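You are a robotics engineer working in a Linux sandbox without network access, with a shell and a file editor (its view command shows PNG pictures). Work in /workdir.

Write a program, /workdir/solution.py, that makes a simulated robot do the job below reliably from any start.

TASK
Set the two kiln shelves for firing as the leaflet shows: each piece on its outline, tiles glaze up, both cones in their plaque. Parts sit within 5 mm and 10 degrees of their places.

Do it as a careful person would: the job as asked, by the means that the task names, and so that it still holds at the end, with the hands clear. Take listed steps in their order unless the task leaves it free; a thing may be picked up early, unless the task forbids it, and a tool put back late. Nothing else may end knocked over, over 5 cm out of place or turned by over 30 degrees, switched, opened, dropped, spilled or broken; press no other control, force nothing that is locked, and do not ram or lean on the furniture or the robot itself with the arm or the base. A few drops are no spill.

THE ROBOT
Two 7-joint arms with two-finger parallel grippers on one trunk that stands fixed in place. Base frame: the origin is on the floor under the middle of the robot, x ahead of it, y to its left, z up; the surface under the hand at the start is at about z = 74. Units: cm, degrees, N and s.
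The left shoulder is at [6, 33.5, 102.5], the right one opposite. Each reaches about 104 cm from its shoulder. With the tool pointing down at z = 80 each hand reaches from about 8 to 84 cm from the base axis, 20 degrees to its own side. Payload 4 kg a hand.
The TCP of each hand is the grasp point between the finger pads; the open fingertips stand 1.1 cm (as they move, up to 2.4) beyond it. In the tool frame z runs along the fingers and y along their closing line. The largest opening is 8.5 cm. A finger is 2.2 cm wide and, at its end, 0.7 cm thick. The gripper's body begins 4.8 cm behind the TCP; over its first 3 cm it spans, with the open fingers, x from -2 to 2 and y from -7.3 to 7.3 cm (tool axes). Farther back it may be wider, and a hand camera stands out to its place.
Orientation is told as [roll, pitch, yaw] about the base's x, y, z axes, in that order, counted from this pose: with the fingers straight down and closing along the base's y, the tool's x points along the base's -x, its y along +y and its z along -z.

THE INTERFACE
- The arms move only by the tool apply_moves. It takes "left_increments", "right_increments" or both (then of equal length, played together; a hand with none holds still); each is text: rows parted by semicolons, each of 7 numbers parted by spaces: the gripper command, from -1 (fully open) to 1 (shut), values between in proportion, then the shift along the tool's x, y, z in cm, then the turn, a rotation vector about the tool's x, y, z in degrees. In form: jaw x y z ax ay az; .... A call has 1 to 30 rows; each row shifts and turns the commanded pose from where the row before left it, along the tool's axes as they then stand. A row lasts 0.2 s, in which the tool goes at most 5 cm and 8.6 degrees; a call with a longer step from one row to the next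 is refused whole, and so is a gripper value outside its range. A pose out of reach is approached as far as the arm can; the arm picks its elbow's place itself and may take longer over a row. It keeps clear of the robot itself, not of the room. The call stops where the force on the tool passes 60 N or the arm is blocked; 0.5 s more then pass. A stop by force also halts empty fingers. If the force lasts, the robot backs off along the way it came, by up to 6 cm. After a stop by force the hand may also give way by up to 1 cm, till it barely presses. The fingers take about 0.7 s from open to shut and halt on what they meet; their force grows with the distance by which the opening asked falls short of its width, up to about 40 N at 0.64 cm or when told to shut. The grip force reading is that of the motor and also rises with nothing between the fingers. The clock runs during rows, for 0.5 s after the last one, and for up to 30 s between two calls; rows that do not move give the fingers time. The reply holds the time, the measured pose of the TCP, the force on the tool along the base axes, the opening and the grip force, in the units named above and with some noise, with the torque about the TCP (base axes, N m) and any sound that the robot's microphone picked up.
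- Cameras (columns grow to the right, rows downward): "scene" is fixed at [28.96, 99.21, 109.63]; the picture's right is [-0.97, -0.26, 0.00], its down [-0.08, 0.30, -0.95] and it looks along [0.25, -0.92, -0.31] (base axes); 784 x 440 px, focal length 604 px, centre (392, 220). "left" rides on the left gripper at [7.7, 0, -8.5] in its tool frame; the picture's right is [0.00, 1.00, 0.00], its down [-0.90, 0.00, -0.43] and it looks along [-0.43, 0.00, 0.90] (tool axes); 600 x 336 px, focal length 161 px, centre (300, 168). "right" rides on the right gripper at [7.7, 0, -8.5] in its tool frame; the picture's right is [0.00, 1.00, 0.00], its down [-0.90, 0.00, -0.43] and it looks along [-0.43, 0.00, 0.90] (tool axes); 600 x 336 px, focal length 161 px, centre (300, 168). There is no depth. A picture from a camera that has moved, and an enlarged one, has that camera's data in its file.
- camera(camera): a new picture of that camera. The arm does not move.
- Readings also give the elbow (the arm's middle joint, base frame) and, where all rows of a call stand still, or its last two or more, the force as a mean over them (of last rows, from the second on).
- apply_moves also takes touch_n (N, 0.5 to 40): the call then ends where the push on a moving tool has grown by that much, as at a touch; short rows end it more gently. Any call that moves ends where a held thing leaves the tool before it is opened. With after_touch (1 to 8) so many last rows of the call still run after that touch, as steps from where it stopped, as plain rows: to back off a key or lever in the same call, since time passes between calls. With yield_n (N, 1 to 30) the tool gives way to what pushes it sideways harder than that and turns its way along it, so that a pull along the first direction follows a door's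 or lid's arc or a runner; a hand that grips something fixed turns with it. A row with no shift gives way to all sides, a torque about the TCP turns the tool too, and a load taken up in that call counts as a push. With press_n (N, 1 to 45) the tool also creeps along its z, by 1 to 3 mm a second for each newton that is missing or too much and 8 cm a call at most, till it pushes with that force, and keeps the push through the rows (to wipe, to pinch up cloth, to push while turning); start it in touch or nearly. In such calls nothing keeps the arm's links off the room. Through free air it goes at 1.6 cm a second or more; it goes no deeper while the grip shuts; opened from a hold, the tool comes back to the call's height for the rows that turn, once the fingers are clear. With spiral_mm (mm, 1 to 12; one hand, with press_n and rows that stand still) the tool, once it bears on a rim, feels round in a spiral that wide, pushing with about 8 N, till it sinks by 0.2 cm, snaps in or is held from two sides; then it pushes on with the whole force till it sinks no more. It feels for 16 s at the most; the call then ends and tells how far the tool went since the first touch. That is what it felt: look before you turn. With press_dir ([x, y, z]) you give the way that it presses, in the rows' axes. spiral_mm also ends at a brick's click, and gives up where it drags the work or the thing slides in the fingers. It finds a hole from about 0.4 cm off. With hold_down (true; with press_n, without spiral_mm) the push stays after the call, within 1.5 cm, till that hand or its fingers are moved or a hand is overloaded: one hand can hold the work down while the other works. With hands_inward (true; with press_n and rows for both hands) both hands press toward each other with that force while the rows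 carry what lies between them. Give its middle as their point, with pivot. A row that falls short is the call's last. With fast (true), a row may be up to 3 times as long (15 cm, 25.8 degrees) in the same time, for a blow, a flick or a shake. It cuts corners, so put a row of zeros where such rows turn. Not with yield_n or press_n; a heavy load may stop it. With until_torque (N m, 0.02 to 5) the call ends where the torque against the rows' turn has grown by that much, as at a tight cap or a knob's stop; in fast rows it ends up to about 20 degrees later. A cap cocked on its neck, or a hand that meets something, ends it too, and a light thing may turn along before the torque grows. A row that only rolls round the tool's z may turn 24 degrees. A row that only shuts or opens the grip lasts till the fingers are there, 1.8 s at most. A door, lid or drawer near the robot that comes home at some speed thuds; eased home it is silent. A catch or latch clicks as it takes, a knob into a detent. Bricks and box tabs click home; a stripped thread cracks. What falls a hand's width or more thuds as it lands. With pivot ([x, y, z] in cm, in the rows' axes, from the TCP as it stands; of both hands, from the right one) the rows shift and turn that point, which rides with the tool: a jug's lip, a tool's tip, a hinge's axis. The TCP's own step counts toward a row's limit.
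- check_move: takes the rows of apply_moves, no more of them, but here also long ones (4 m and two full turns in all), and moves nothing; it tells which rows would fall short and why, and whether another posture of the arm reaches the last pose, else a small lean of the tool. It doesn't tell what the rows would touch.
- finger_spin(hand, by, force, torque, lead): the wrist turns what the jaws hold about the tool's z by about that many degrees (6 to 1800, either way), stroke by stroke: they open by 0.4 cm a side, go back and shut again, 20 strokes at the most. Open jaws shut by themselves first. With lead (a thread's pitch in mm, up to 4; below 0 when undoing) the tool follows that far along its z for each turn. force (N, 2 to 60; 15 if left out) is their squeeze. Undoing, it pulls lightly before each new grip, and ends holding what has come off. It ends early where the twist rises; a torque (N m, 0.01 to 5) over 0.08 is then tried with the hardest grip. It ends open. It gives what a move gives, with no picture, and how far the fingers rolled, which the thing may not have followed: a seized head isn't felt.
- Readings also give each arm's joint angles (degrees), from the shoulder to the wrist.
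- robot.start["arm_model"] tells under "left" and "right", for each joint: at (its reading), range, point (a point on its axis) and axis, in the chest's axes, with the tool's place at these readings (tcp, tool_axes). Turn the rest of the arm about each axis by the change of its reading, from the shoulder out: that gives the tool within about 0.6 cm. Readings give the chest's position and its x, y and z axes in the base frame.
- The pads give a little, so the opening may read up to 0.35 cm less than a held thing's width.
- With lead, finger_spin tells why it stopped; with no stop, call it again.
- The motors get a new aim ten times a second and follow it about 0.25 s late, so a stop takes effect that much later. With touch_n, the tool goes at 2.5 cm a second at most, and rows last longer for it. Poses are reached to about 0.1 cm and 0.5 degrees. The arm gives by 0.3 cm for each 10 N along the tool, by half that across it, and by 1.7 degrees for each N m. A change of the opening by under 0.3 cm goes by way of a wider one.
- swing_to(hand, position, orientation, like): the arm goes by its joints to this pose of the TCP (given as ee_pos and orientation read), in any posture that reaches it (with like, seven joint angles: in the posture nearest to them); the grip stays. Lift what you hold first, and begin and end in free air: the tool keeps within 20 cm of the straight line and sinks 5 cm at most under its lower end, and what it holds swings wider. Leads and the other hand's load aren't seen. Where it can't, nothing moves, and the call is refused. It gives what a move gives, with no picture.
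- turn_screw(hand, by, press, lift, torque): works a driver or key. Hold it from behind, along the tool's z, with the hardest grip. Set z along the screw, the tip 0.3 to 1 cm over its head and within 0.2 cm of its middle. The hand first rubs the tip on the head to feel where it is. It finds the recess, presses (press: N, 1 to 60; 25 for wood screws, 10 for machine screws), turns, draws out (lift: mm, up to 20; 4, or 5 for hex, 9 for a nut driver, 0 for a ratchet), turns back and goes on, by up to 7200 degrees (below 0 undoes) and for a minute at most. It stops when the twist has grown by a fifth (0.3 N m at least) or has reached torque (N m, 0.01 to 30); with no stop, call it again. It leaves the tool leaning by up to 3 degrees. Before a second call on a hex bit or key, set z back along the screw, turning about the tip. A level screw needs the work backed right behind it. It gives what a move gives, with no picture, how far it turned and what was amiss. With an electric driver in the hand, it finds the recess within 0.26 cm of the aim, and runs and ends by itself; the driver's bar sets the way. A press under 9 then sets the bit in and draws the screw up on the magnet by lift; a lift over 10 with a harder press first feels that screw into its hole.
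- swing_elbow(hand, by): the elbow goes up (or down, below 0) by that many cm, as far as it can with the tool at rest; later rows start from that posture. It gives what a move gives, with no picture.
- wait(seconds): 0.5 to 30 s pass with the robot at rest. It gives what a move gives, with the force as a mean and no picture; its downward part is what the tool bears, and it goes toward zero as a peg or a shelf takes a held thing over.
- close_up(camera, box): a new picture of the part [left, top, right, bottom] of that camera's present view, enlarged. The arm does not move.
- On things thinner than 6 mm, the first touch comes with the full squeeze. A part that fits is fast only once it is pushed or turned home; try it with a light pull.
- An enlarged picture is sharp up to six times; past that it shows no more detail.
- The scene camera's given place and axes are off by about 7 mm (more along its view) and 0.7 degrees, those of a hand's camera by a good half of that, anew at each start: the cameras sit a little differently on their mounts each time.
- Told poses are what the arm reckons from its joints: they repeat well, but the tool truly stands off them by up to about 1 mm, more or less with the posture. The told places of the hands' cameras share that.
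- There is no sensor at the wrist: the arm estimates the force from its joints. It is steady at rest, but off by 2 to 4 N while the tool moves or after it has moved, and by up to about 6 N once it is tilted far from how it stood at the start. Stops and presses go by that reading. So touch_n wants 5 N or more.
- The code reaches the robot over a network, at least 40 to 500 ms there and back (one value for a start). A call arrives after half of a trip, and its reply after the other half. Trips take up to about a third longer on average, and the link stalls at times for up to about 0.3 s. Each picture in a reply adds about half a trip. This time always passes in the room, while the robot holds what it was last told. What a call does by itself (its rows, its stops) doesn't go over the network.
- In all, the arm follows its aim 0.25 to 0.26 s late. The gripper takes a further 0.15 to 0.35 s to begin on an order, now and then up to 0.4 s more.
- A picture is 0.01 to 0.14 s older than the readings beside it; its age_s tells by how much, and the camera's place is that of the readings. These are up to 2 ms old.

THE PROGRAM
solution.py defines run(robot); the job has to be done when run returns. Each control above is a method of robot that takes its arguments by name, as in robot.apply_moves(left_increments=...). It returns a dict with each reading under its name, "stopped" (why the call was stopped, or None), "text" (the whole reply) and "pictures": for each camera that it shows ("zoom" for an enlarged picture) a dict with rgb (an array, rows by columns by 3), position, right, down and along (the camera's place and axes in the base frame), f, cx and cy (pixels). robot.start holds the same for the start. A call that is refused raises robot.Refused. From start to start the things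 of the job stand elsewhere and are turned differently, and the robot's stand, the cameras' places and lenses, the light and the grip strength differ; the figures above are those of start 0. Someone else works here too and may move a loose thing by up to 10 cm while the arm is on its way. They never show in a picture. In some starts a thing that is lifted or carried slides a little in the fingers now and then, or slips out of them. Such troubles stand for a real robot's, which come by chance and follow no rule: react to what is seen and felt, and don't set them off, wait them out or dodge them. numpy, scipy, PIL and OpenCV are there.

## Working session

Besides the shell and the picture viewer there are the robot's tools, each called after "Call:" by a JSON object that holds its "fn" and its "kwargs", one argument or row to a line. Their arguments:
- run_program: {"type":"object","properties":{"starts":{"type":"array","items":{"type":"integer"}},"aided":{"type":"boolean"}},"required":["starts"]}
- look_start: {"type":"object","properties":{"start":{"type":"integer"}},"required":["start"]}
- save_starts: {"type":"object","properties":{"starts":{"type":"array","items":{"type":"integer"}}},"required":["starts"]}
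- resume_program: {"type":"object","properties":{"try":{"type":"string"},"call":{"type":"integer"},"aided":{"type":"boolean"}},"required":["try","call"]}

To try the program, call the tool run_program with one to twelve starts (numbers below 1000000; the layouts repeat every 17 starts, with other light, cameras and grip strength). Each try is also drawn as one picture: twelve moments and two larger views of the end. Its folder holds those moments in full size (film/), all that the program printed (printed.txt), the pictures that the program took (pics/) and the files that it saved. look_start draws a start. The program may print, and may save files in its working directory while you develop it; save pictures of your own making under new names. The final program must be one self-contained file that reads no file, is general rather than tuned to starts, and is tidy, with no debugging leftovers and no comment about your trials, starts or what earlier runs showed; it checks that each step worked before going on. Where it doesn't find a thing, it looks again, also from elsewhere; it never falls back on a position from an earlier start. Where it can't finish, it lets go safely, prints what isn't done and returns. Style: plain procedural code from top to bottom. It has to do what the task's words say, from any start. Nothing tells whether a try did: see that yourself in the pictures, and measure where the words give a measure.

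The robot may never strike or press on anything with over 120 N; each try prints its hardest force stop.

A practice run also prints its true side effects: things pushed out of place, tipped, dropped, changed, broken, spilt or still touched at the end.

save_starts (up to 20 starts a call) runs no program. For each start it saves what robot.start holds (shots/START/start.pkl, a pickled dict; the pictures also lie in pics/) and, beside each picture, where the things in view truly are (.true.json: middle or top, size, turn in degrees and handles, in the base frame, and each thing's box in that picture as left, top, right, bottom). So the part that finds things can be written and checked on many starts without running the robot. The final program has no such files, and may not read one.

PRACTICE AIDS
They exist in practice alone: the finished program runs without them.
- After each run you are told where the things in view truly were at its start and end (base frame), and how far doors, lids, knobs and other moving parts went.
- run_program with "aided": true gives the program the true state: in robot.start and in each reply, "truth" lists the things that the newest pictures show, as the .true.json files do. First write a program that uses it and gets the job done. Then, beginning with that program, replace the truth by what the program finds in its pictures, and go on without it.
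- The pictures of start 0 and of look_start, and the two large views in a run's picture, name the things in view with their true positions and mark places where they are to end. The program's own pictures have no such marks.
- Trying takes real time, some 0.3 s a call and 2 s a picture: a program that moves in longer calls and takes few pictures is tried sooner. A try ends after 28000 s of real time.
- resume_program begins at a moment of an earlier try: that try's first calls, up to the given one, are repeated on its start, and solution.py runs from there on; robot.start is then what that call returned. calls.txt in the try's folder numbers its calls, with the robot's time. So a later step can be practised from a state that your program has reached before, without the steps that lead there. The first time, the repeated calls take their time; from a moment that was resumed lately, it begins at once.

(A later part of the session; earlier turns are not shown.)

Call:
{"fn": "run_program", "kwargs": {
  "starts": [16,1,2,3,4,5,6,7,25,26,27,28],
  "aided": true
}}

```text
start 16: the program ran to its end; ended at 949 s after 559 calls; force stops 0; side effects: none; picture: runs/033_start16/film.png
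truly, at the start (base frame, cm): bottom shelf middle [46.7, -20.9, 75.1], turned 131.0 degrees; upper shelf middle [53.9, 9.2, 78.2], turned -88.0 degrees; small hexagon middle [51.0, -47.2, 74.5], turned -77.0 degrees; small hexagon middle [39.6, -50.9, 74.5], turned 28.0 degrees; small hexagon middle [69.6, -45.6, 74.5], turned -54.0 degrees; small hexagon middle [47.1, -59.6, 74.5], turned -94.0 degrees; small hexagon middle [58.1, -58.6, 74.5], turned -115.0 degrees; small hexagon middle [70.9, -55.4, 74.5], turned -88.0 degrees; small hexagon middle [74.8, -35.8, 74.5], turned -56.0 degrees; small hexagon middle [82.0, -48.5, 74.5], turned 38.0 degrees; shelf prop middle [85.8, -39.9, 76.5], turned -17.0 degrees; shelf prop middle [74.6, -8.7, 76.5], turned 21.0 degrees; shelf prop middle [74.0, -20.6, 76.5], turned -147.0 degrees; shelf prop middle [67.7, 5.0, 76.5], turned 149.0 degrees; small oblong middle [30.2, 20.5, 74.5], turned 1.0 degrees; short liner middle [77.5, 21.4, 74.5], turned -155.0 degrees
truly, at the end (base frame, cm): bottom shelf middle [46.7, -20.9, 75.1], turned 131.0 degrees; upper shelf middle [46.8, -21.0, 82.0], turned -49.0 degrees; small hexagon middle [44.2, -23.2, 76.7], turned -49.0 degrees; small hexagon middle [42.8, -16.5, 76.7], turned 11.0 degrees; small hexagon middle [49.3, -18.8, 76.7], turned -49.0 degrees; small hexagon middle [37.8, -20.9, 76.7], turned -49.0 degrees; small hexagon middle [45.5, -29.7, 76.7], turned 10.0 degrees; small hexagon middle [48.0, -12.3, 76.7], turned 9.0 degrees; small hexagon middle [55.6, -21.0, 76.7], turned 70.0 degrees; shelf prop middle [58.6, -26.2, 78.7], turned -50.0 degrees; shelf prop middle [50.1, -33.5, 78.7], turned -50.0 degrees; shelf prop middle [43.3, -8.4, 78.7], turned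 -139.0 degrees; shelf prop middle [35.0, -15.7, 78.7], turned 130.0 degrees; small oblong middle [49.4, -29.6, 83.3], turned -49.0 degrees; short liner middle [38.4, -17.6, 83.3], turned 130.0 degrees; witness cone middle [49.0, -19.2, 86.4], turned -49.0 degrees
The hexagon slipped out of the fingers; looking for it.
The hexagon slipped out of the fingers; looking for it.
The hexagon slipped out of the fingers; looking for it.
The hexagon slipped out of the fingers; looking for it.
The hexagon slipped out of the fingers; looking for it.
The prop slipped out of the fingers; looking for it.
The oblong slipped out of the fingers; looking for it.
Both shelves are set.

start 1: the program ran to its end; ended at 732 s after 434 calls; force stops 0; side effects: none; picture: runs/033_start1/film.png
truly, at the start (base frame, cm): bottom shelf middle [53.7, -11.0, 75.1], turned 54.0 degrees; upper shelf middle [51.6, 22.1, 78.2], turned -65.0 degrees; small hexagon middle [51.1, -41.9, 74.5], turned -78.0 degrees; small hexagon middle [59.0, -36.4, 74.5], turned -81.0 degrees; small hexagon middle [68.0, -38.6, 74.5], turned -104.0 degrees; small hexagon middle [35.2, -36.1, 74.5], turned -1.0 degrees; small hexagon middle [44.6, -51.1, 74.5], turned 122.0 degrees; small hexagon middle [62.2, -48.8, 74.5], turned 27.0 degrees; small hexagon middle [82.8, -44.7, 74.5], turned -85.0 degrees; small hexagon middle [79.1, -34.7, 74.5], turned 43.0 degrees; shelf prop middle [76.0, -8.5, 76.5], turned 1.0 degrees; shelf prop middle [85.3, -26.7, 76.5], turned 66.0 degrees; shelf prop middle [69.7, 14.5, 76.5], turned -109.0 degrees; shelf prop middle [70.9, 22.6, 76.5], turned 120.0 degrees; small oblong middle [71.7, 29.7, 74.5], turned 173.0 degrees; short liner middle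 [74.8, 14.0, 74.5], turned -82.0 degrees
truly, at the end (base frame, cm): bottom shelf middle [53.7, -11.0, 75.1], turned 54.0 degrees; upper shelf middle [53.8, -11.0, 82.0], turned -127.0 degrees; small hexagon middle [56.5, -13.0, 76.7], turned -127.0 degrees; small hexagon middle [44.9, -11.7, 76.7], turned -6.0 degrees; small hexagon middle [51.7, -2.3, 76.7], turned -126.0 degrees; small hexagon middle [55.8, -19.6, 76.7], turned 174.0 degrees; small hexagon middle [62.6, -10.2, 76.7], turned 53.0 degrees; shelf prop middle [42.3, -17.2, 78.7], turned -37.0 degrees; shelf prop middle [51.3, -23.9, 78.7], turned 143.0 degrees; small oblong middle [61.7, -6.6, 83.3], turned 53.0 degrees; short liner middle [52.2, -20.2, 83.3], turned -126.0 degrees; witness cone middle [55.9, -12.6, 86.4], turned 54.0 degrees; small oblong middle [45.9, -15.5, 83.3], turned 53.0 degrees; short liner middle [55.4, -2.0, 83.3], turned -127.0 degrees; witness cone middle [51.4, -9.3, 86.4], turned 53.0 degrees; cone plaque middle [53.7, -10.9, 83.4], turned 53.0 degrees
The hexagon slipped out of the fingers; looking for it.
The hexagon slipped out of the fingers; looking for it.
The liner slipped out of the fingers; looking for it.
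The liner slipped out of the fingers; looking for it.
Both shelves are set.

start 2: the program ran to its end; ended at 852 s after 465 calls; force stops 0; side effects: none; picture: runs/033_start2/film.png
truly, at the start (base frame, cm): bottom shelf middle [51.4, -5.8, 75.1], turned 2.0 degrees; upper shelf middle [51.0, 33.6, 78.2], turned -83.0 degrees; small hexagon middle [51.7, -27.2, 74.5], turned 0.0 degrees; small hexagon middle [61.2, -44.5, 74.5], turned -150.0 degrees; small hexagon middle [41.6, -25.5, 74.5], turned -4.0 degrees; small hexagon middle [49.1, -38.9, 74.5], turned -39.0 degrees; small hexagon middle [85.3, -37.4, 74.5], turned 17.0 degrees; small hexagon middle [63.1, -28.4, 74.5], turned -97.0 degrees; small hexagon middle [86.4, -15.4, 74.5], turned -98.0 degrees; small hexagon middle [76.5, -25.6, 74.5], turned -87.0 degrees; shelf prop middle [71.8, 2.3, 76.5], turned -114.0 degrees; shelf prop middle [61.8, 11.8, 76.5], turned 133.0 degrees; shelf prop middle [71.5, -13.8, 76.5], turned 158.0 degrees; shelf prop middle [42.8, 12.5, 76.5], turned 125.0 degrees; small oblong middle [67.0, 22.7, 74.5], turned 126.0 degrees; short liner middle [76.3, 28.6, 74.5], turned -89.0 degrees
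truly, at the end (base frame, cm): bottom shelf middle [51.4, -5.8, 75.1], turned 2.0 degrees; upper shelf middle [51.3, -5.9, 82.0], turned 2.0 degrees; small hexagon middle [56.9, 1.0, 76.7], turned 62.0 degrees; small hexagon middle [45.7, -6.0, 76.7], turned -58.0 degrees; small hexagon middle [45.8, -12.8, 76.7], turned -57.0 degrees; small hexagon middle [51.5, -9.2, 76.7], turned -58.0 degrees; small hexagon middle [45.4, 0.7, 76.7], turned 2.0 degrees; shelf prop middle [39.8, -11.9, 78.7], turned -178.0 degrees; shelf prop middle [39.4, -0.7, 78.7], turned -178.0 degrees; small oblong middle [42.9, -2.7, 83.3], turned -177.0 degrees; short liner middle [59.4, -1.4, 83.3], turned 3.0 degrees; witness cone middle [51.6, -8.7, 86.4], turned 3.0 degrees; small oblong middle [59.8, -9.2, 83.3], turned 3.0 degrees; short liner middle [43.1, -10.5, 83.3], turned 3.0 degrees; witness cone middle [51.4, -3.1, 86.4], turned 4.0 degrees; cone plaque middle [51.5, -6.0, 83.4], turned -177.0 degrees
The hexagon slipped out of the fingers; looking for it.
The hexagon slipped out of the fingers; looking for it.
The hexagon slipped out of the fingers; looking for it.
The hexagon slipped out of the fingers; looking for it.
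The plaque slipped out of the fingers; looking for it.
Both shelves are set.

start 3: the program ran to its end; ended at 1164 s after 540 calls; force stops 0; side effects: none; picture: runs/033_start3/film.png
truly, at the start (base frame, cm): bottom shelf middle [43.2, -9.3, 75.1], turned 52.0 degrees; upper shelf middle [52.8, 20.9, 78.2], turned -89.0 degrees; small hexagon middle [56.3, -39.3, 74.5], turned -58.0 degrees; small hexagon middle [71.8, -55.8, 74.5], turned -97.0 degrees; small hexagon middle [91.9, -30.8, 74.5], turned -89.0 degrees; small hexagon middle [49.9, -48.2, 74.5], turned -156.0 degrees; small hexagon middle [42.6, -35.4, 74.5], turned -113.0 degrees; small hexagon middle [66.4, -43.3, 74.5], turned 25.0 degrees; small hexagon middle [72.0, -33.5, 74.5], turned -47.0 degrees; small hexagon middle [87.1, -41.6, 74.5], turned 32.0 degrees; shelf prop middle [67.1, 3.1, 76.5], turned 19.0 degrees; shelf prop middle [65.3, -15.0, 76.5], turned -31.0 degrees; shelf prop middle [65.4, 21.9, 76.5], turned -83.0 degrees; shelf prop middle [65.0, -8.1, 76.5], turned -106.0 degrees; small oblong middle [31.9, 17.0, 74.5], turned 129.0 degrees; short liner middle [70.3, 13.8, 74.5], turned 61.0 degrees
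truly, at the end (base frame, cm): bottom shelf middle [43.2, -9.3, 75.1], turned 52.0 degrees; upper shelf middle [43.1, -9.2, 82.0], turned -128.0 degrees; small hexagon middle [45.8, -11.4, 76.7], turned -68.0 degrees; small hexagon middle [52.0, -8.9, 76.7], turned -68.0 degrees; small hexagon middle [44.8, -17.9, 76.7], turned -8.0 degrees; small hexagon middle [39.5, -13.9, 76.7], turned -68.0 degrees; small hexagon middle [41.5, -0.6, 76.7], turned 172.0 degrees; small hexagon middle [34.2, -9.6, 76.7], turned -128.0 degrees; shelf prop middle [40.3, -22.1, 78.7], turned -38.0 degrees; shelf prop middle [31.4, -15.0, 78.7], turned -128.0 degrees; small oblong middle [51.0, -4.9, 83.3], turned 53.0 degrees; short liner middle [44.9, 0.0, 83.3], turned -128.0 degrees; witness cone middle [45.5, -11.0, 86.4], turned -128.0 degrees; small oblong middle [35.3, -13.5, 83.3], turned 52.0 degrees; short liner middle [41.5, -18.1, 83.3], turned 52.0 degrees; witness cone middle [41.1, -7.6, 86.4], turned -127.0 degrees
The hexagon slipped out of the fingers; looking for it.
The hexagon slipped out of the fingers; looking for it.
The hexagon slipped out of the fingers; looking for it.
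The hexagon slipped out of the fingers; looking for it.
The hexagon was not where the fingers closed; looking again.
The liner slipped out of the fingers; looking for it.
Both shelves are set.

start 4: the program ran to its end; ended at 1054 s after 540 calls; force stops 0; side effects: none; picture: runs/033_start4/film.png
truly, at the start (base frame, cm): bottom shelf middle [45.9, -15.1, 75.1], turned 127.0 degrees; upper shelf middle [62.6, 16.9, 78.2], turned -89.0 degrees; small hexagon middle [55.7, -42.3, 74.5], turned -113.0 degrees; small hexagon middle [62.1, -51.6, 74.5], turned 59.0 degrees; small hexagon middle [75.1, -47.7, 74.5], turned 34.0 degrees; small hexagon middle [44.4, -41.0, 74.5], turned 114.0 degrees; small hexagon middle [48.8, -53.7, 74.5], turned -8.0 degrees; small hexagon middle [97.1, -27.5, 74.5], turned -139.0 degrees; small hexagon middle [78.8, -31.1, 74.5], turned -4.0 degrees; small hexagon middle [74.3, -57.7, 74.5], turned -155.0 degrees; shelf prop middle [68.7, -30.2, 76.5], turned -145.0 degrees; shelf prop middle [79.4, -20.0, 76.5], turned -42.0 degrees; shelf prop middle [76.0, -1.8, 76.5], turned -159.0 degrees; shelf prop middle [67.1, -22.2, 76.5], turned 174.0 degrees; small oblong middle [68.8, -2.4, 74.5], turned -99.0 degrees; short liner middle [74.3, 13.7, 74.5], turned -67.0 degrees
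truly, at the end (base frame, cm): bottom shelf middle [45.9, -15.1, 75.1], turned 127.0 degrees; upper shelf middle [45.9, -15.2, 82.0], turned -54.0 degrees; small hexagon middle [37.1, -14.5, 76.7], turned 67.0 degrees; small hexagon middle [43.3, -17.1, 76.7], turned 126.0 degrees; small hexagon middle [54.9, -15.8, 76.7], turned -54.0 degrees; small hexagon middle [47.8, -6.5, 76.7], turned 67.0 degrees; small hexagon middle [43.9, -23.9, 76.7], turned -54.0 degrees; shelf prop middle [57.5, -21.3, 78.7], turned -144.0 degrees; shelf prop middle [48.5, -27.9, 78.7], turned 126.0 degrees; shelf prop middle [34.4, -9.0, 78.7], turned -144.0 degrees; small oblong middle [48.0, -23.9, 83.3], turned 126.0 degrees; short liner middle [37.8, -10.9, 83.3], turned -54.0 degrees; witness cone middle [48.4, -13.5, 86.4], turned 126.0 degrees; small oblong middle [43.9, -6.3, 83.3], turned -54.0 degrees; short liner middle [54.1, -19.2, 83.3], turned -54.0 degrees; witness cone middle [44.0, -16.8, 86.4], turned 126.0 degrees
The hexagon slipped out of the fingers; looking for it.
The hexagon slipped out of the fingers; looking for it.
The oblong slipped out of the fingers; looking for it.
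The cone slipped out of the fingers; looking for it.
Both shelves are set.

start 5: the program crashed; ended at 1563 s after 900 calls; force stops 0; side effects: none; picture: runs/033_start5/film.png
truly, at the start (base frame, cm): bottom shelf middle [58.3, -20.0, 75.1], turned -90.0 degrees; upper shelf middle [55.5, 12.2, 78.2], turned -90.0 degrees; small hexagon middle [37.4, -26.0, 74.5], turned 104.0 degrees; small hexagon middle [50.0, -51.5, 74.5], turned -137.0 degrees; small hexagon middle [28.9, -47.4, 74.5], turned -103.0 degrees; small hexagon middle [78.0, -33.7, 74.5], turned -95.0 degrees; small hexagon middle [67.4, -61.5, 74.5], turned -172.0 degrees; small hexagon middle [41.0, -41.4, 74.5], turned -173.0 degrees; small hexagon middle [66.8, -41.4, 74.5], turned -164.0 degrees; small hexagon middle [92.5, -35.8, 74.5], turned 156.0 degrees; shelf prop middle [76.3, -12.8, 76.5], turned -108.0 degrees; shelf prop middle [54.9, -42.4, 76.5], turned -5.0 degrees; shelf prop middle [36.0, -4.8, 76.5], turned -141.0 degrees; shelf prop middle [66.7, -0.8, 76.5], turned 69.0 degrees; small oblong middle [72.0, 12.5, 74.5], turned -24.0 degrees; short liner middle [73.5, 26.1, 74.5], turned -87.0 degrees
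truly, at the end (base frame, cm): bottom shelf middle [58.3, -20.0, 75.1], turned -90.0 degrees; upper shelf middle [58.3, -20.0, 82.0], turned -90.0 degrees; small hexagon middle [51.7, -25.7, 76.7], turned -30.0 degrees; small hexagon middle [51.5, -14.2, 76.7], turned 30.0 degrees; shelf prop middle [64.0, -31.7, 78.7], turned -90.0 degrees; shelf prop middle [52.8, -8.1, 78.7], turned -180.0 degrees; shelf prop middle [52.8, -31.8, 78.7], turned 90.0 degrees; small oblong middle [72.0, 12.5, 74.5], turned -24.0 degrees; short liner middle [73.5, 26.1, 74.5], turned -87.0 degrees; witness cone middle [51.3, 30.6, 77.1], turned -105.0 degrees; small oblong middle [74.0, 39.7, 74.5], turned 76.0 degrees; short liner middle [59.9, 11.3, 74.9], turned -72.0 degrees; witness cone middle [87.4, 27.9, 77.1], turned -115.0 degrees; cone plaque middle [58.3, -20.0, 83.4], turned 90.0 degrees; wooden rest middle [55.4, 12.2, 75.7], turned -90.0 degrees; insulator bead middle [50.8, -85.0, 75.0], turned -93.0 degrees
The hexagon was not where the fingers closed; looking again.
The hexagon slipped out of the fingers; looking for it.
The hexagon slipped out of the fingers; looking for it.
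The hexagon slipped out of the fingers; looking for it.
The hexagon slipped out of the fingers; looking for it.
The liner slipped out of the fingers; looking for it.
call cap

start 6: the program ran to its end; ended at 941 s after 579 calls; force stops 0; side effects: none; picture: runs/033_start6/film.png
truly, at the start (base frame, cm): bottom shelf middle [58.3, -20.0, 75.1], turned -90.0 degrees; upper shelf middle [56.0, 19.8, 78.2], turned -87.0 degrees; small hexagon middle [39.0, -26.3, 74.5], turned -37.0 degrees; small hexagon middle [64.9, -41.0, 74.5], turned -105.0 degrees; small hexagon middle [39.6, -36.7, 74.5], turned 49.0 degrees; small hexagon middle [53.9, -55.1, 74.5], turned -46.0 degrees; small hexagon middle [39.0, -47.2, 74.5], turned -124.0 degrees; small hexagon middle [79.8, -46.0, 74.5], turned 93.0 degrees; small hexagon middle [88.4, -33.8, 74.5], turned -172.0 degrees; small hexagon middle [74.7, -27.1, 74.5], turned 55.0 degrees; shelf prop middle [70.0, -51.4, 76.5], turned -179.0 degrees; shelf prop middle [74.4, -5.6, 76.5], turned 64.0 degrees; shelf prop middle [54.0, 1.3, 76.5], turned 175.0 degrees; shelf prop middle [71.8, 0.4, 76.5], turned -91.0 degrees; small oblong middle [72.0, 21.1, 74.5], turned 8.0 degrees; short liner middle [74.2, 8.7, 74.5], turned -80.0 degrees
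truly, at the end (base frame, cm): bottom shelf middle [58.3, -20.0, 75.1], turned -90.0 degrees; upper shelf middle [58.4, -20.1, 82.0], turned -90.0 degrees; small hexagon middle [51.6, -14.2, 76.7], turned -150.0 degrees; small hexagon middle [51.7, -25.9, 76.7], turned 150.0 degrees; small hexagon middle [65.1, -25.8, 76.7], turned 150.0 degrees; small hexagon middle [65.0, -14.2, 76.7], turned 90.0 degrees; shelf prop middle [64.0, -8.3, 78.7], turned 180.0 degrees; shelf prop middle [64.1, -31.9, 78.7], turned 0.0 degrees; shelf prop middle [52.8, -8.3, 78.7], turned 91.0 degrees; shelf prop middle [52.8, -31.9, 78.7], turned -90.0 degrees; small oblong middle [54.8, -28.3, 83.3], turned 90.0 degrees; short liner middle [54.3, -11.8, 83.3], turned -90.0 degrees; witness cone middle [55.8, -19.9, 86.4], turned 89.0 degrees; small oblong middle [62.0, -11.7, 83.3], turned 90.0 degrees; short liner middle [62.6, -28.3, 83.3], turned 91.0 degrees; witness cone middle [61.4, -19.9, 86.4], turned 90.0 degrees
The hexagon slipped out of the fingers; looking for it.
The prop slipped out of the fingers; looking for it.
The prop slipped out of the fingers; looking for it.
The liner slipped out of the fingers; looking for it.
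The oblong slipped out of the fingers; looking for it.
The oblong slipped out of the fingers; looking for it.
The oblong slipped out of the fingers; looking for it.
The cone slipped out of the fingers; looking for it.
The cone slipped out of the fingers; looking for it.
Both shelves are set.

start 7: the program ran to its end; ended at 832 s after 503 calls; force stops 0; side effects: none; picture: runs/033_start7/film.png
truly, at the start (base frame, cm): bottom shelf middle [46.4, -23.7, 75.1], turned -8.0 degrees; upper shelf middle [57.4, 10.9, 78.2], turned -87.0 degrees; small hexagon middle [41.9, -46.4, 74.5], turned 129.0 degrees; small hexagon middle [54.7, -42.0, 74.5], turned -27.0 degrees; small hexagon middle [86.2, -43.9, 74.5], turned -51.0 degrees; small hexagon middle [66.2, -54.3, 74.5], turned 45.0 degrees; small hexagon middle [50.6, -66.5, 74.5], turned -22.0 degrees; small hexagon middle [83.6, -54.9, 74.5], turned 160.0 degrees; small hexagon middle [75.1, -42.4, 74.5], turned 163.0 degrees; small hexagon middle [56.3, -56.5, 74.5], turned 80.0 degrees; shelf prop middle [66.5, -23.2, 76.5], turned -147.0 degrees; shelf prop middle [74.8, -10.3, 76.5], turned 168.0 degrees; shelf prop middle [66.2, -40.9, 76.5], turned -56.0 degrees; shelf prop middle [45.0, -5.6, 76.5], turned -55.0 degrees; small oblong middle [61.0, -2.5, 74.5], turned -6.0 degrees; short liner middle [84.8, 20.9, 74.5], turned 34.0 degrees
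truly, at the end (base frame, cm): bottom shelf middle [46.4, -23.7, 75.1], turned -8.0 degrees; upper shelf middle [46.4, -23.7, 82.0], turned -7.0 degrees; small hexagon middle [46.0, -27.0, 76.7], turned -7.0 degrees; small hexagon middle [53.1, -17.8, 76.7], turned -8.0 degrees; small hexagon middle [52.2, -24.4, 76.7], turned 52.0 degrees; small hexagon middle [39.8, -29.5, 76.7], turned 53.0 degrees; small hexagon middle [51.3, -31.1, 76.7], turned 113.0 degrees; small hexagon middle [41.6, -16.3, 76.7], turned -68.0 degrees; small hexagon middle [40.7, -22.9, 76.7], turned 113.0 degrees; shelf prop middle [57.4, -30.9, 78.7], turned -98.0 degrees; shelf prop middle [34.0, -27.6, 78.7], turned -97.0 degrees; small oblong middle [54.2, -28.3, 83.3], turned -7.0 degrees; short liner middle [55.3, -20.6, 83.3], turned -7.0 degrees; witness cone middle [46.9, -20.9, 86.4], turned -6.0 degrees; small oblong middle [38.7, -19.2, 83.3], turned -7.0 degrees; short liner middle [37.7, -26.7, 83.3], turned -8.0 degrees
The hexagon slipped out of the fingers; looking for it.
The hexagon slipped out of the fingers; looking for it.
The plaque was not where the fingers closed; looking again.
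The cone slipped out of the fingers; looking for it.
The cone slipped out of the fingers; looking for it.
The cone slipped out of the fingers; looking for it.
Both shelves are set.

start 25: the program ran to its end; ended at 1495 s after 886 calls; force stops 0; side effects: none; picture: runs/033_start25/film.png
truly, at the start (base frame, cm): bottom shelf middle [60.0, -15.3, 75.1], turned -90.0 degrees; upper shelf middle [56.6, 17.2, 78.2], turned -96.0 degrees; small hexagon middle [81.2, -45.8, 74.5], turned -44.0 degrees; small hexagon middle [39.9, -16.0, 74.5], turned 63.0 degrees; small hexagon middle [55.8, -54.3, 74.5], turned -111.0 degrees; small hexagon middle [38.4, -25.0, 74.5], turned 107.0 degrees; small hexagon middle [53.6, -44.7, 74.5], turned 65.0 degrees; small hexagon middle [33.8, -40.3, 74.5], turned 137.0 degrees; small hexagon middle [79.8, -34.3, 74.5], turned -40.0 degrees; small hexagon middle [75.3, -24.0, 74.5], turned -93.0 degrees; shelf prop middle [74.9, -15.1, 76.5], turned -59.0 degrees; shelf prop middle [84.4, -26.6, 76.5], turned 160.0 degrees; shelf prop middle [69.1, 29.2, 76.5], turned -57.0 degrees; shelf prop middle [70.8, 7.8, 76.5], turned -74.0 degrees; small oblong middle [66.8, 16.5, 74.5], turned -82.0 degrees; short liner middle [89.6, 30.0, 74.5], turned -85.0 degrees
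truly, at the end (base frame, cm): bottom shelf middle [60.0, -15.3, 75.1], turned -90.0 degrees; upper shelf middle [60.0, -15.2, 82.0], turned -89.0 degrees; small hexagon middle [66.7, -20.9, 76.7], turned -90.0 degrees; small hexagon middle [60.1, -21.0, 76.7], turned 31.0 degrees; small hexagon middle [53.3, -21.1, 76.7], turned 150.0 degrees; small hexagon middle [66.8, -9.4, 76.7], turned -29.0 degrees; small hexagon middle [53.3, -9.5, 76.7], turned -150.0 degrees; shelf prop middle [54.3, -3.5, 78.7], turned -89.0 degrees; shelf prop middle [54.5, -27.1, 78.7], turned -179.0 degrees; small oblong middle [56.6, -23.7, 83.3], turned -89.0 degrees; short liner middle [64.4, -23.3, 83.3], turned -89.0 degrees; witness cone middle [57.4, -15.9, 86.4], turned -89.0 degrees; small oblong middle [63.5, -6.8, 83.3], turned 91.0 degrees; short liner middle [55.7, -7.1, 83.3], turned -89.0 degrees; witness cone middle [62.9, -15.7, 86.4], turned -89.0 degrees; cone plaque middle [60.1, -15.8, 83.4], turned -89.0 degrees
The hexagon slipped out of the fingers; looking for it.
The hexagon slipped out of the fingers; looking for it.
The hexagon slipped out of the fingers; looking for it.
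The hexagon slipped out of the fingers; looking for it.
The hexagon slipped out of the fingers; looking for it.
The hexagon slipped out of the fingers; looking for it.
The oblong slipped out of the fingers; looking for it.
The cone slipped out of the fingers; looking for it.
The plaque was not where the fingers closed; looking again.
The plaque was not where the fingers closed; looking again.
The plaque was not where the fingers closed; looking again.
The plaque was not where the fingers closed; looking again.
Not done. Not in place: hexagon, plaque.

start 26: the program ran to its end; ended at 1397 s after 661 calls; force stops 0; side effects: none; picture: runs/033_start26/film.png
truly, at the start (base frame, cm): bottom shelf middle [56.7, -8.7, 75.1], turned -89.0 degrees; upper shelf middle [53.8, 25.9, 78.2], turned -97.0 degrees; small hexagon middle [54.3, -29.3, 74.5], turned -42.0 degrees; small hexagon middle [44.7, -32.9, 74.5], turned -1.0 degrees; small hexagon middle [65.1, -29.7, 74.5], turned -146.0 degrees; small hexagon middle [37.1, -15.7, 74.5], turned 173.0 degrees; small hexagon middle [53.3, -43.5, 74.5], turned 101.0 degrees; small hexagon middle [64.4, -48.3, 74.5], turned -73.0 degrees; small hexagon middle [90.5, -24.1, 74.5], turned -32.0 degrees; small hexagon middle [75.0, -26.5, 74.5], turned -132.0 degrees; shelf prop middle [74.0, -38.8, 76.5], turned -174.0 degrees; shelf prop middle [71.5, -0.8, 76.5], turned 142.0 degrees; shelf prop middle [75.4, 5.5, 76.5], turned 94.0 degrees; shelf prop middle [68.5, 14.3, 76.5], turned 35.0 degrees; small oblong middle [36.3, 24.4, 74.5], turned -9.0 degrees; short liner middle [71.5, 25.8, 74.5], turned 71.0 degrees
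truly, at the end (base frame, cm): bottom shelf middle [56.7, -8.7, 75.1], turned -89.0 degrees; upper shelf middle [56.7, -8.6, 82.0], turned -89.0 degrees; small hexagon middle [53.3, -8.7, 76.7], turned -29.0 degrees; small hexagon middle [56.8, -14.3, 76.7], turned 91.0 degrees; small hexagon middle [49.9, -3.0, 76.7], turned 91.0 degrees; small hexagon middle [63.3, -2.7, 76.7], turned -29.0 degrees; small hexagon middle [63.5, -14.3, 76.7], turned -89.0 degrees; small hexagon middle [50.1, -14.6, 76.7], turned -89.0 degrees; shelf prop middle [51.3, -20.5, 78.7], turned -179.0 degrees; shelf prop middle [62.6, -20.4, 78.7], turned 92.0 degrees; small oblong middle [60.1, -0.2, 83.3], turned 91.0 degrees; short liner middle [52.4, -0.4, 83.3], turned -89.0 degrees; witness cone middle [59.6, -8.5, 86.4], turned 88.0 degrees; small oblong middle [53.2, -17.0, 83.3], turned -89.0 degrees; short liner middle [61.0, -16.8, 83.3], turned 91.0 degrees; witness cone middle [54.1, -8.5, 86.4], turned 88.0 degrees
The hexagon was not where the fingers closed; looking again.
The hexagon slipped out of the fingers; looking for it.
The hexagon slipped out of the fingers; looking for it.
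The hexagon slipped out of the fingers; looking for it.
The prop slipped out of the fingers; looking for it.
The liner slipped out of the fingers; looking for it.
The oblong slipped out of the fingers; looking for it.
The oblong slipped out of the fingers; looking for it.
The cone slipped out of the fingers; looking for it.
Both shelves are set.

start 27: the program ran to its end; ended at 860 s after 444 calls; force stops 0; side effects: none; picture: runs/033_start27/film.png
truly, at the start (base frame, cm): bottom shelf middle [48.0, -12.4, 75.1], turned 172.0 degrees; upper shelf middle [60.0, 28.9, 78.2], turned -91.0 degrees; small hexagon middle [75.2, -30.4, 74.5], turned 87.0 degrees; small hexagon middle [39.2, -43.1, 74.5], turned -122.0 degrees; small hexagon middle [58.9, -37.3, 74.5], turned -70.0 degrees; small hexagon middle [40.0, -32.6, 74.5], turned 126.0 degrees; small hexagon middle [83.3, -39.0, 74.5], turned 70.0 degrees; small hexagon middle [63.6, -50.5, 74.5], turned -128.0 degrees; small hexagon middle [48.1, -41.5, 74.5], turned -95.0 degrees; small hexagon middle [72.3, -7.3, 74.5], turned -102.0 degrees; shelf prop middle [81.9, -21.3, 76.5], turned -77.0 degrees; shelf prop middle [68.3, -22.2, 76.5], turned -39.0 degrees; shelf prop middle [49.0, 10.8, 76.5], turned 8.0 degrees; shelf prop middle [75.6, 29.9, 76.5], turned -90.0 degrees; small oblong middle [68.8, 12.8, 74.5], turned -113.0 degrees; short liner middle [76.3, 20.5, 74.5], turned -87.0 degrees
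truly, at the end (base frame, cm): bottom shelf middle [48.0, -12.4, 75.1], turned 172.0 degrees; upper shelf middle [47.9, -12.5, 82.0], turned -8.0 degrees; small hexagon middle [52.9, -19.9, 76.7], turned -8.0 degrees; small hexagon middle [41.3, -18.2, 76.7], turned -68.0 degrees; small hexagon middle [47.6, -15.7, 76.7], turned -8.0 degrees; small hexagon middle [42.3, -11.6, 76.7], turned 52.0 degrees; small hexagon middle [54.6, -6.5, 76.7], turned 112.0 degrees; small hexagon middle [53.8, -13.2, 76.7], turned -128.0 degrees; small hexagon middle [43.2, -5.0, 76.7], turned -8.0 degrees; shelf prop middle [58.9, -19.6, 78.7], turned -9.0 degrees; shelf prop middle [35.6, -16.4, 78.7], turned -8.0 degrees; small oblong middle [40.2, -7.9, 83.3], turned 172.0 degrees; short liner middle [56.7, -9.6, 83.3], turned -8.0 degrees; witness cone middle [47.5, -15.5, 86.4], turned -7.0 degrees; small oblong middle [55.6, -17.2, 83.3], turned 172.0 degrees; short liner middle [39.1, -15.5, 83.3], turned 172.0 degrees
The hexagon slipped out of the fingers; looking for it.
The hexagon slipped out of the fingers; looking for it.
The hexagon slipped out of the fingers; looking for it.
The hexagon slipped out of the fingers; looking for it.
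The cone slipped out of the fingers; looking for it.
Both shelves are set.

start 28: the program ran to its end; ended at 864 s after 532 calls; force stops 0; side effects: none; picture: runs/033_start28/film.png
truly, at the start (base frame, cm): bottom shelf middle [58.3, -15.0, 75.1], turned -90.0 degrees; upper shelf middle [55.6, 23.8, 78.2], turned -89.0 degrees; small hexagon middle [68.1, -52.1, 74.5], turned -2.0 degrees; small hexagon middle [53.6, -37.5, 74.5], turned -18.0 degrees; small hexagon middle [82.0, -30.7, 74.5], turned -4.0 degrees; small hexagon middle [46.5, -50.7, 74.5], turned 41.0 degrees; small hexagon middle [41.0, -35.7, 74.5], turned -114.0 degrees; small hexagon middle [56.0, -56.4, 74.5], turned -128.0 degrees; small hexagon middle [68.0, -42.5, 74.5], turned -65.0 degrees; small hexagon middle [91.6, -34.9, 74.5], turned 10.0 degrees; shelf prop middle [43.6, -2.0, 76.5], turned -1.0 degrees; shelf prop middle [75.5, -21.2, 76.5], turned 148.0 degrees; shelf prop middle [78.0, 24.7, 76.5], turned 165.0 degrees; shelf prop middle [53.4, 3.7, 76.5], turned 154.0 degrees; small oblong middle [67.5, 17.3, 74.5], turned 165.0 degrees; short liner middle [69.6, 7.0, 74.5], turned 16.0 degrees
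truly, at the end (base frame, cm): bottom shelf middle [58.3, -15.0, 75.1], turned -90.0 degrees; upper shelf middle [58.4, -14.9, 82.0], turned -91.0 degrees; small hexagon middle [51.6, -9.2, 76.7], turned -30.0 degrees; small hexagon middle [52.1, -21.1, 76.7], turned 31.0 degrees; small hexagon middle [58.3, -20.6, 76.7], turned 150.0 degrees; small hexagon middle [58.3, -9.2, 76.7], turned -30.0 degrees; small hexagon middle [65.1, -9.2, 76.7], turned -90.0 degrees; shelf prop middle [64.0, -3.1, 78.7], turned 0.0 degrees; shelf prop middle [52.7, -26.7, 78.7], turned -180.0 degrees; shelf prop middle [63.9, -26.8, 78.7], turned 90.0 degrees; shelf prop middle [52.8, -3.1, 78.7], turned 90.0 degrees; small oblong middle [53.3, 11.1, 74.5], turned 157.0 degrees; short liner middle [69.6, 7.0, 74.5], turned 16.0 degrees; witness cone middle [60.6, 45.5, 77.1], turned -49.0 degrees; small oblong middle [33.0, 25.3, 74.5], turned -87.0 degrees; short liner middle [73.6, 37.2, 74.5], turned 89.0 degrees
The hexagon slipped out of the fingers; looking for it.
The hexagon slipped out of the fingers; looking for it.
The hexagon slipped out of the fingers; looking for it.
The prop slipped out of the fingers; looking for it.
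The prop slipped out of the fingers; looking for it.
The plaque slipped out of the fingers; looking for it.
The oblong slipped out of the fingers; looking for it.
Not done. Not in place: plaque, liner, liner, oblong, oblong, cone, cone.
```

```bash
cd /workdir; wc -l src/*; cat build.sh; cat lg.sh ex.sh sm.sh
```

```text
  135 src/p1_geom.py
  201 src/p2_things.py
  181 src/p3_move.py
  185 src/p4_see.py
  251 src/p5_find.py
   94 src/p5_stray.py
  242 src/p6_plan.py
  469 src/p7_pieces.py
  176 src/p8_shelf.py
   36 src/p9_run.py
 1970 total
#!/bin/bash
# ./build.sh [final]
cd /workdir
if [ "$1" = final ]; then cat src/p*.py | grep -v '^ *LOG\.append' | python3 -c "import sys;print(sys.stdin.read().replace('LOG = []\n\n\n','').rstrip())" > solution.py
else cat src/p*.py dev.py $1 > solution.py; fi
python3 -m py_compile solution.py && wc -l solution.py
#!/bin/bash
# compact log view: lg.sh folder [from] [to]
grep -vE '^    (prop|cone|hexagon|plaque|liner|oblong) \[' runs/$1/log.txt | sed -E 's/np\.float64//g; s/apply_moves +//; s/ j\[[^]]*\]//g' | awk -v a=${2:-0} -v b=${3:-99999} '/^[0-9]/{n=$1} n+0>=a && n+0<=b' | cut -c1-${4:-170}
#!/bin/bash
for d in "$@"; do echo "== $d"; sed 's/np.float64//g' runs/$d/log.txt | awk '/^[0-9]/{n=$1} /^>>>|INJECTED|RESULT|EST|TRUE|stray|handover|rake plan|stopped in|out of reach/{print n": "substr($0,1,190)}'; done
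#!/bin/bash
# summary of a run folder
for d in "$@"; do f=runs/$d/log.txt; echo "== $d $(tail -1 $f | cut -c1-40)"
sed 's/np.float64//g' $f | awk '/^[0-9]/{n=$1} /^>>>|shelf plan|rake plan|pressure|shelf lost|stopped in|out of reach/{print n": "substr($0,1,170); next} /^    seat/{gsub(/[][]/,""); if ($4>0.24||$5>4) print n": "$0} /^    inspect/{gsub(/[][]/,""); if ($6>0.3||$7>4||$4<0.55||$5=="True") print n": "$0} /lowered to/{gsub(/[][]/,""); if ($5>0.25) print n": "$0} /in hand/{gsub(/[][]/,""); if ($4>0.45||$4<-0.45||$8>3||$8<-3||$10<0.55) print n": "$0}'
done
```

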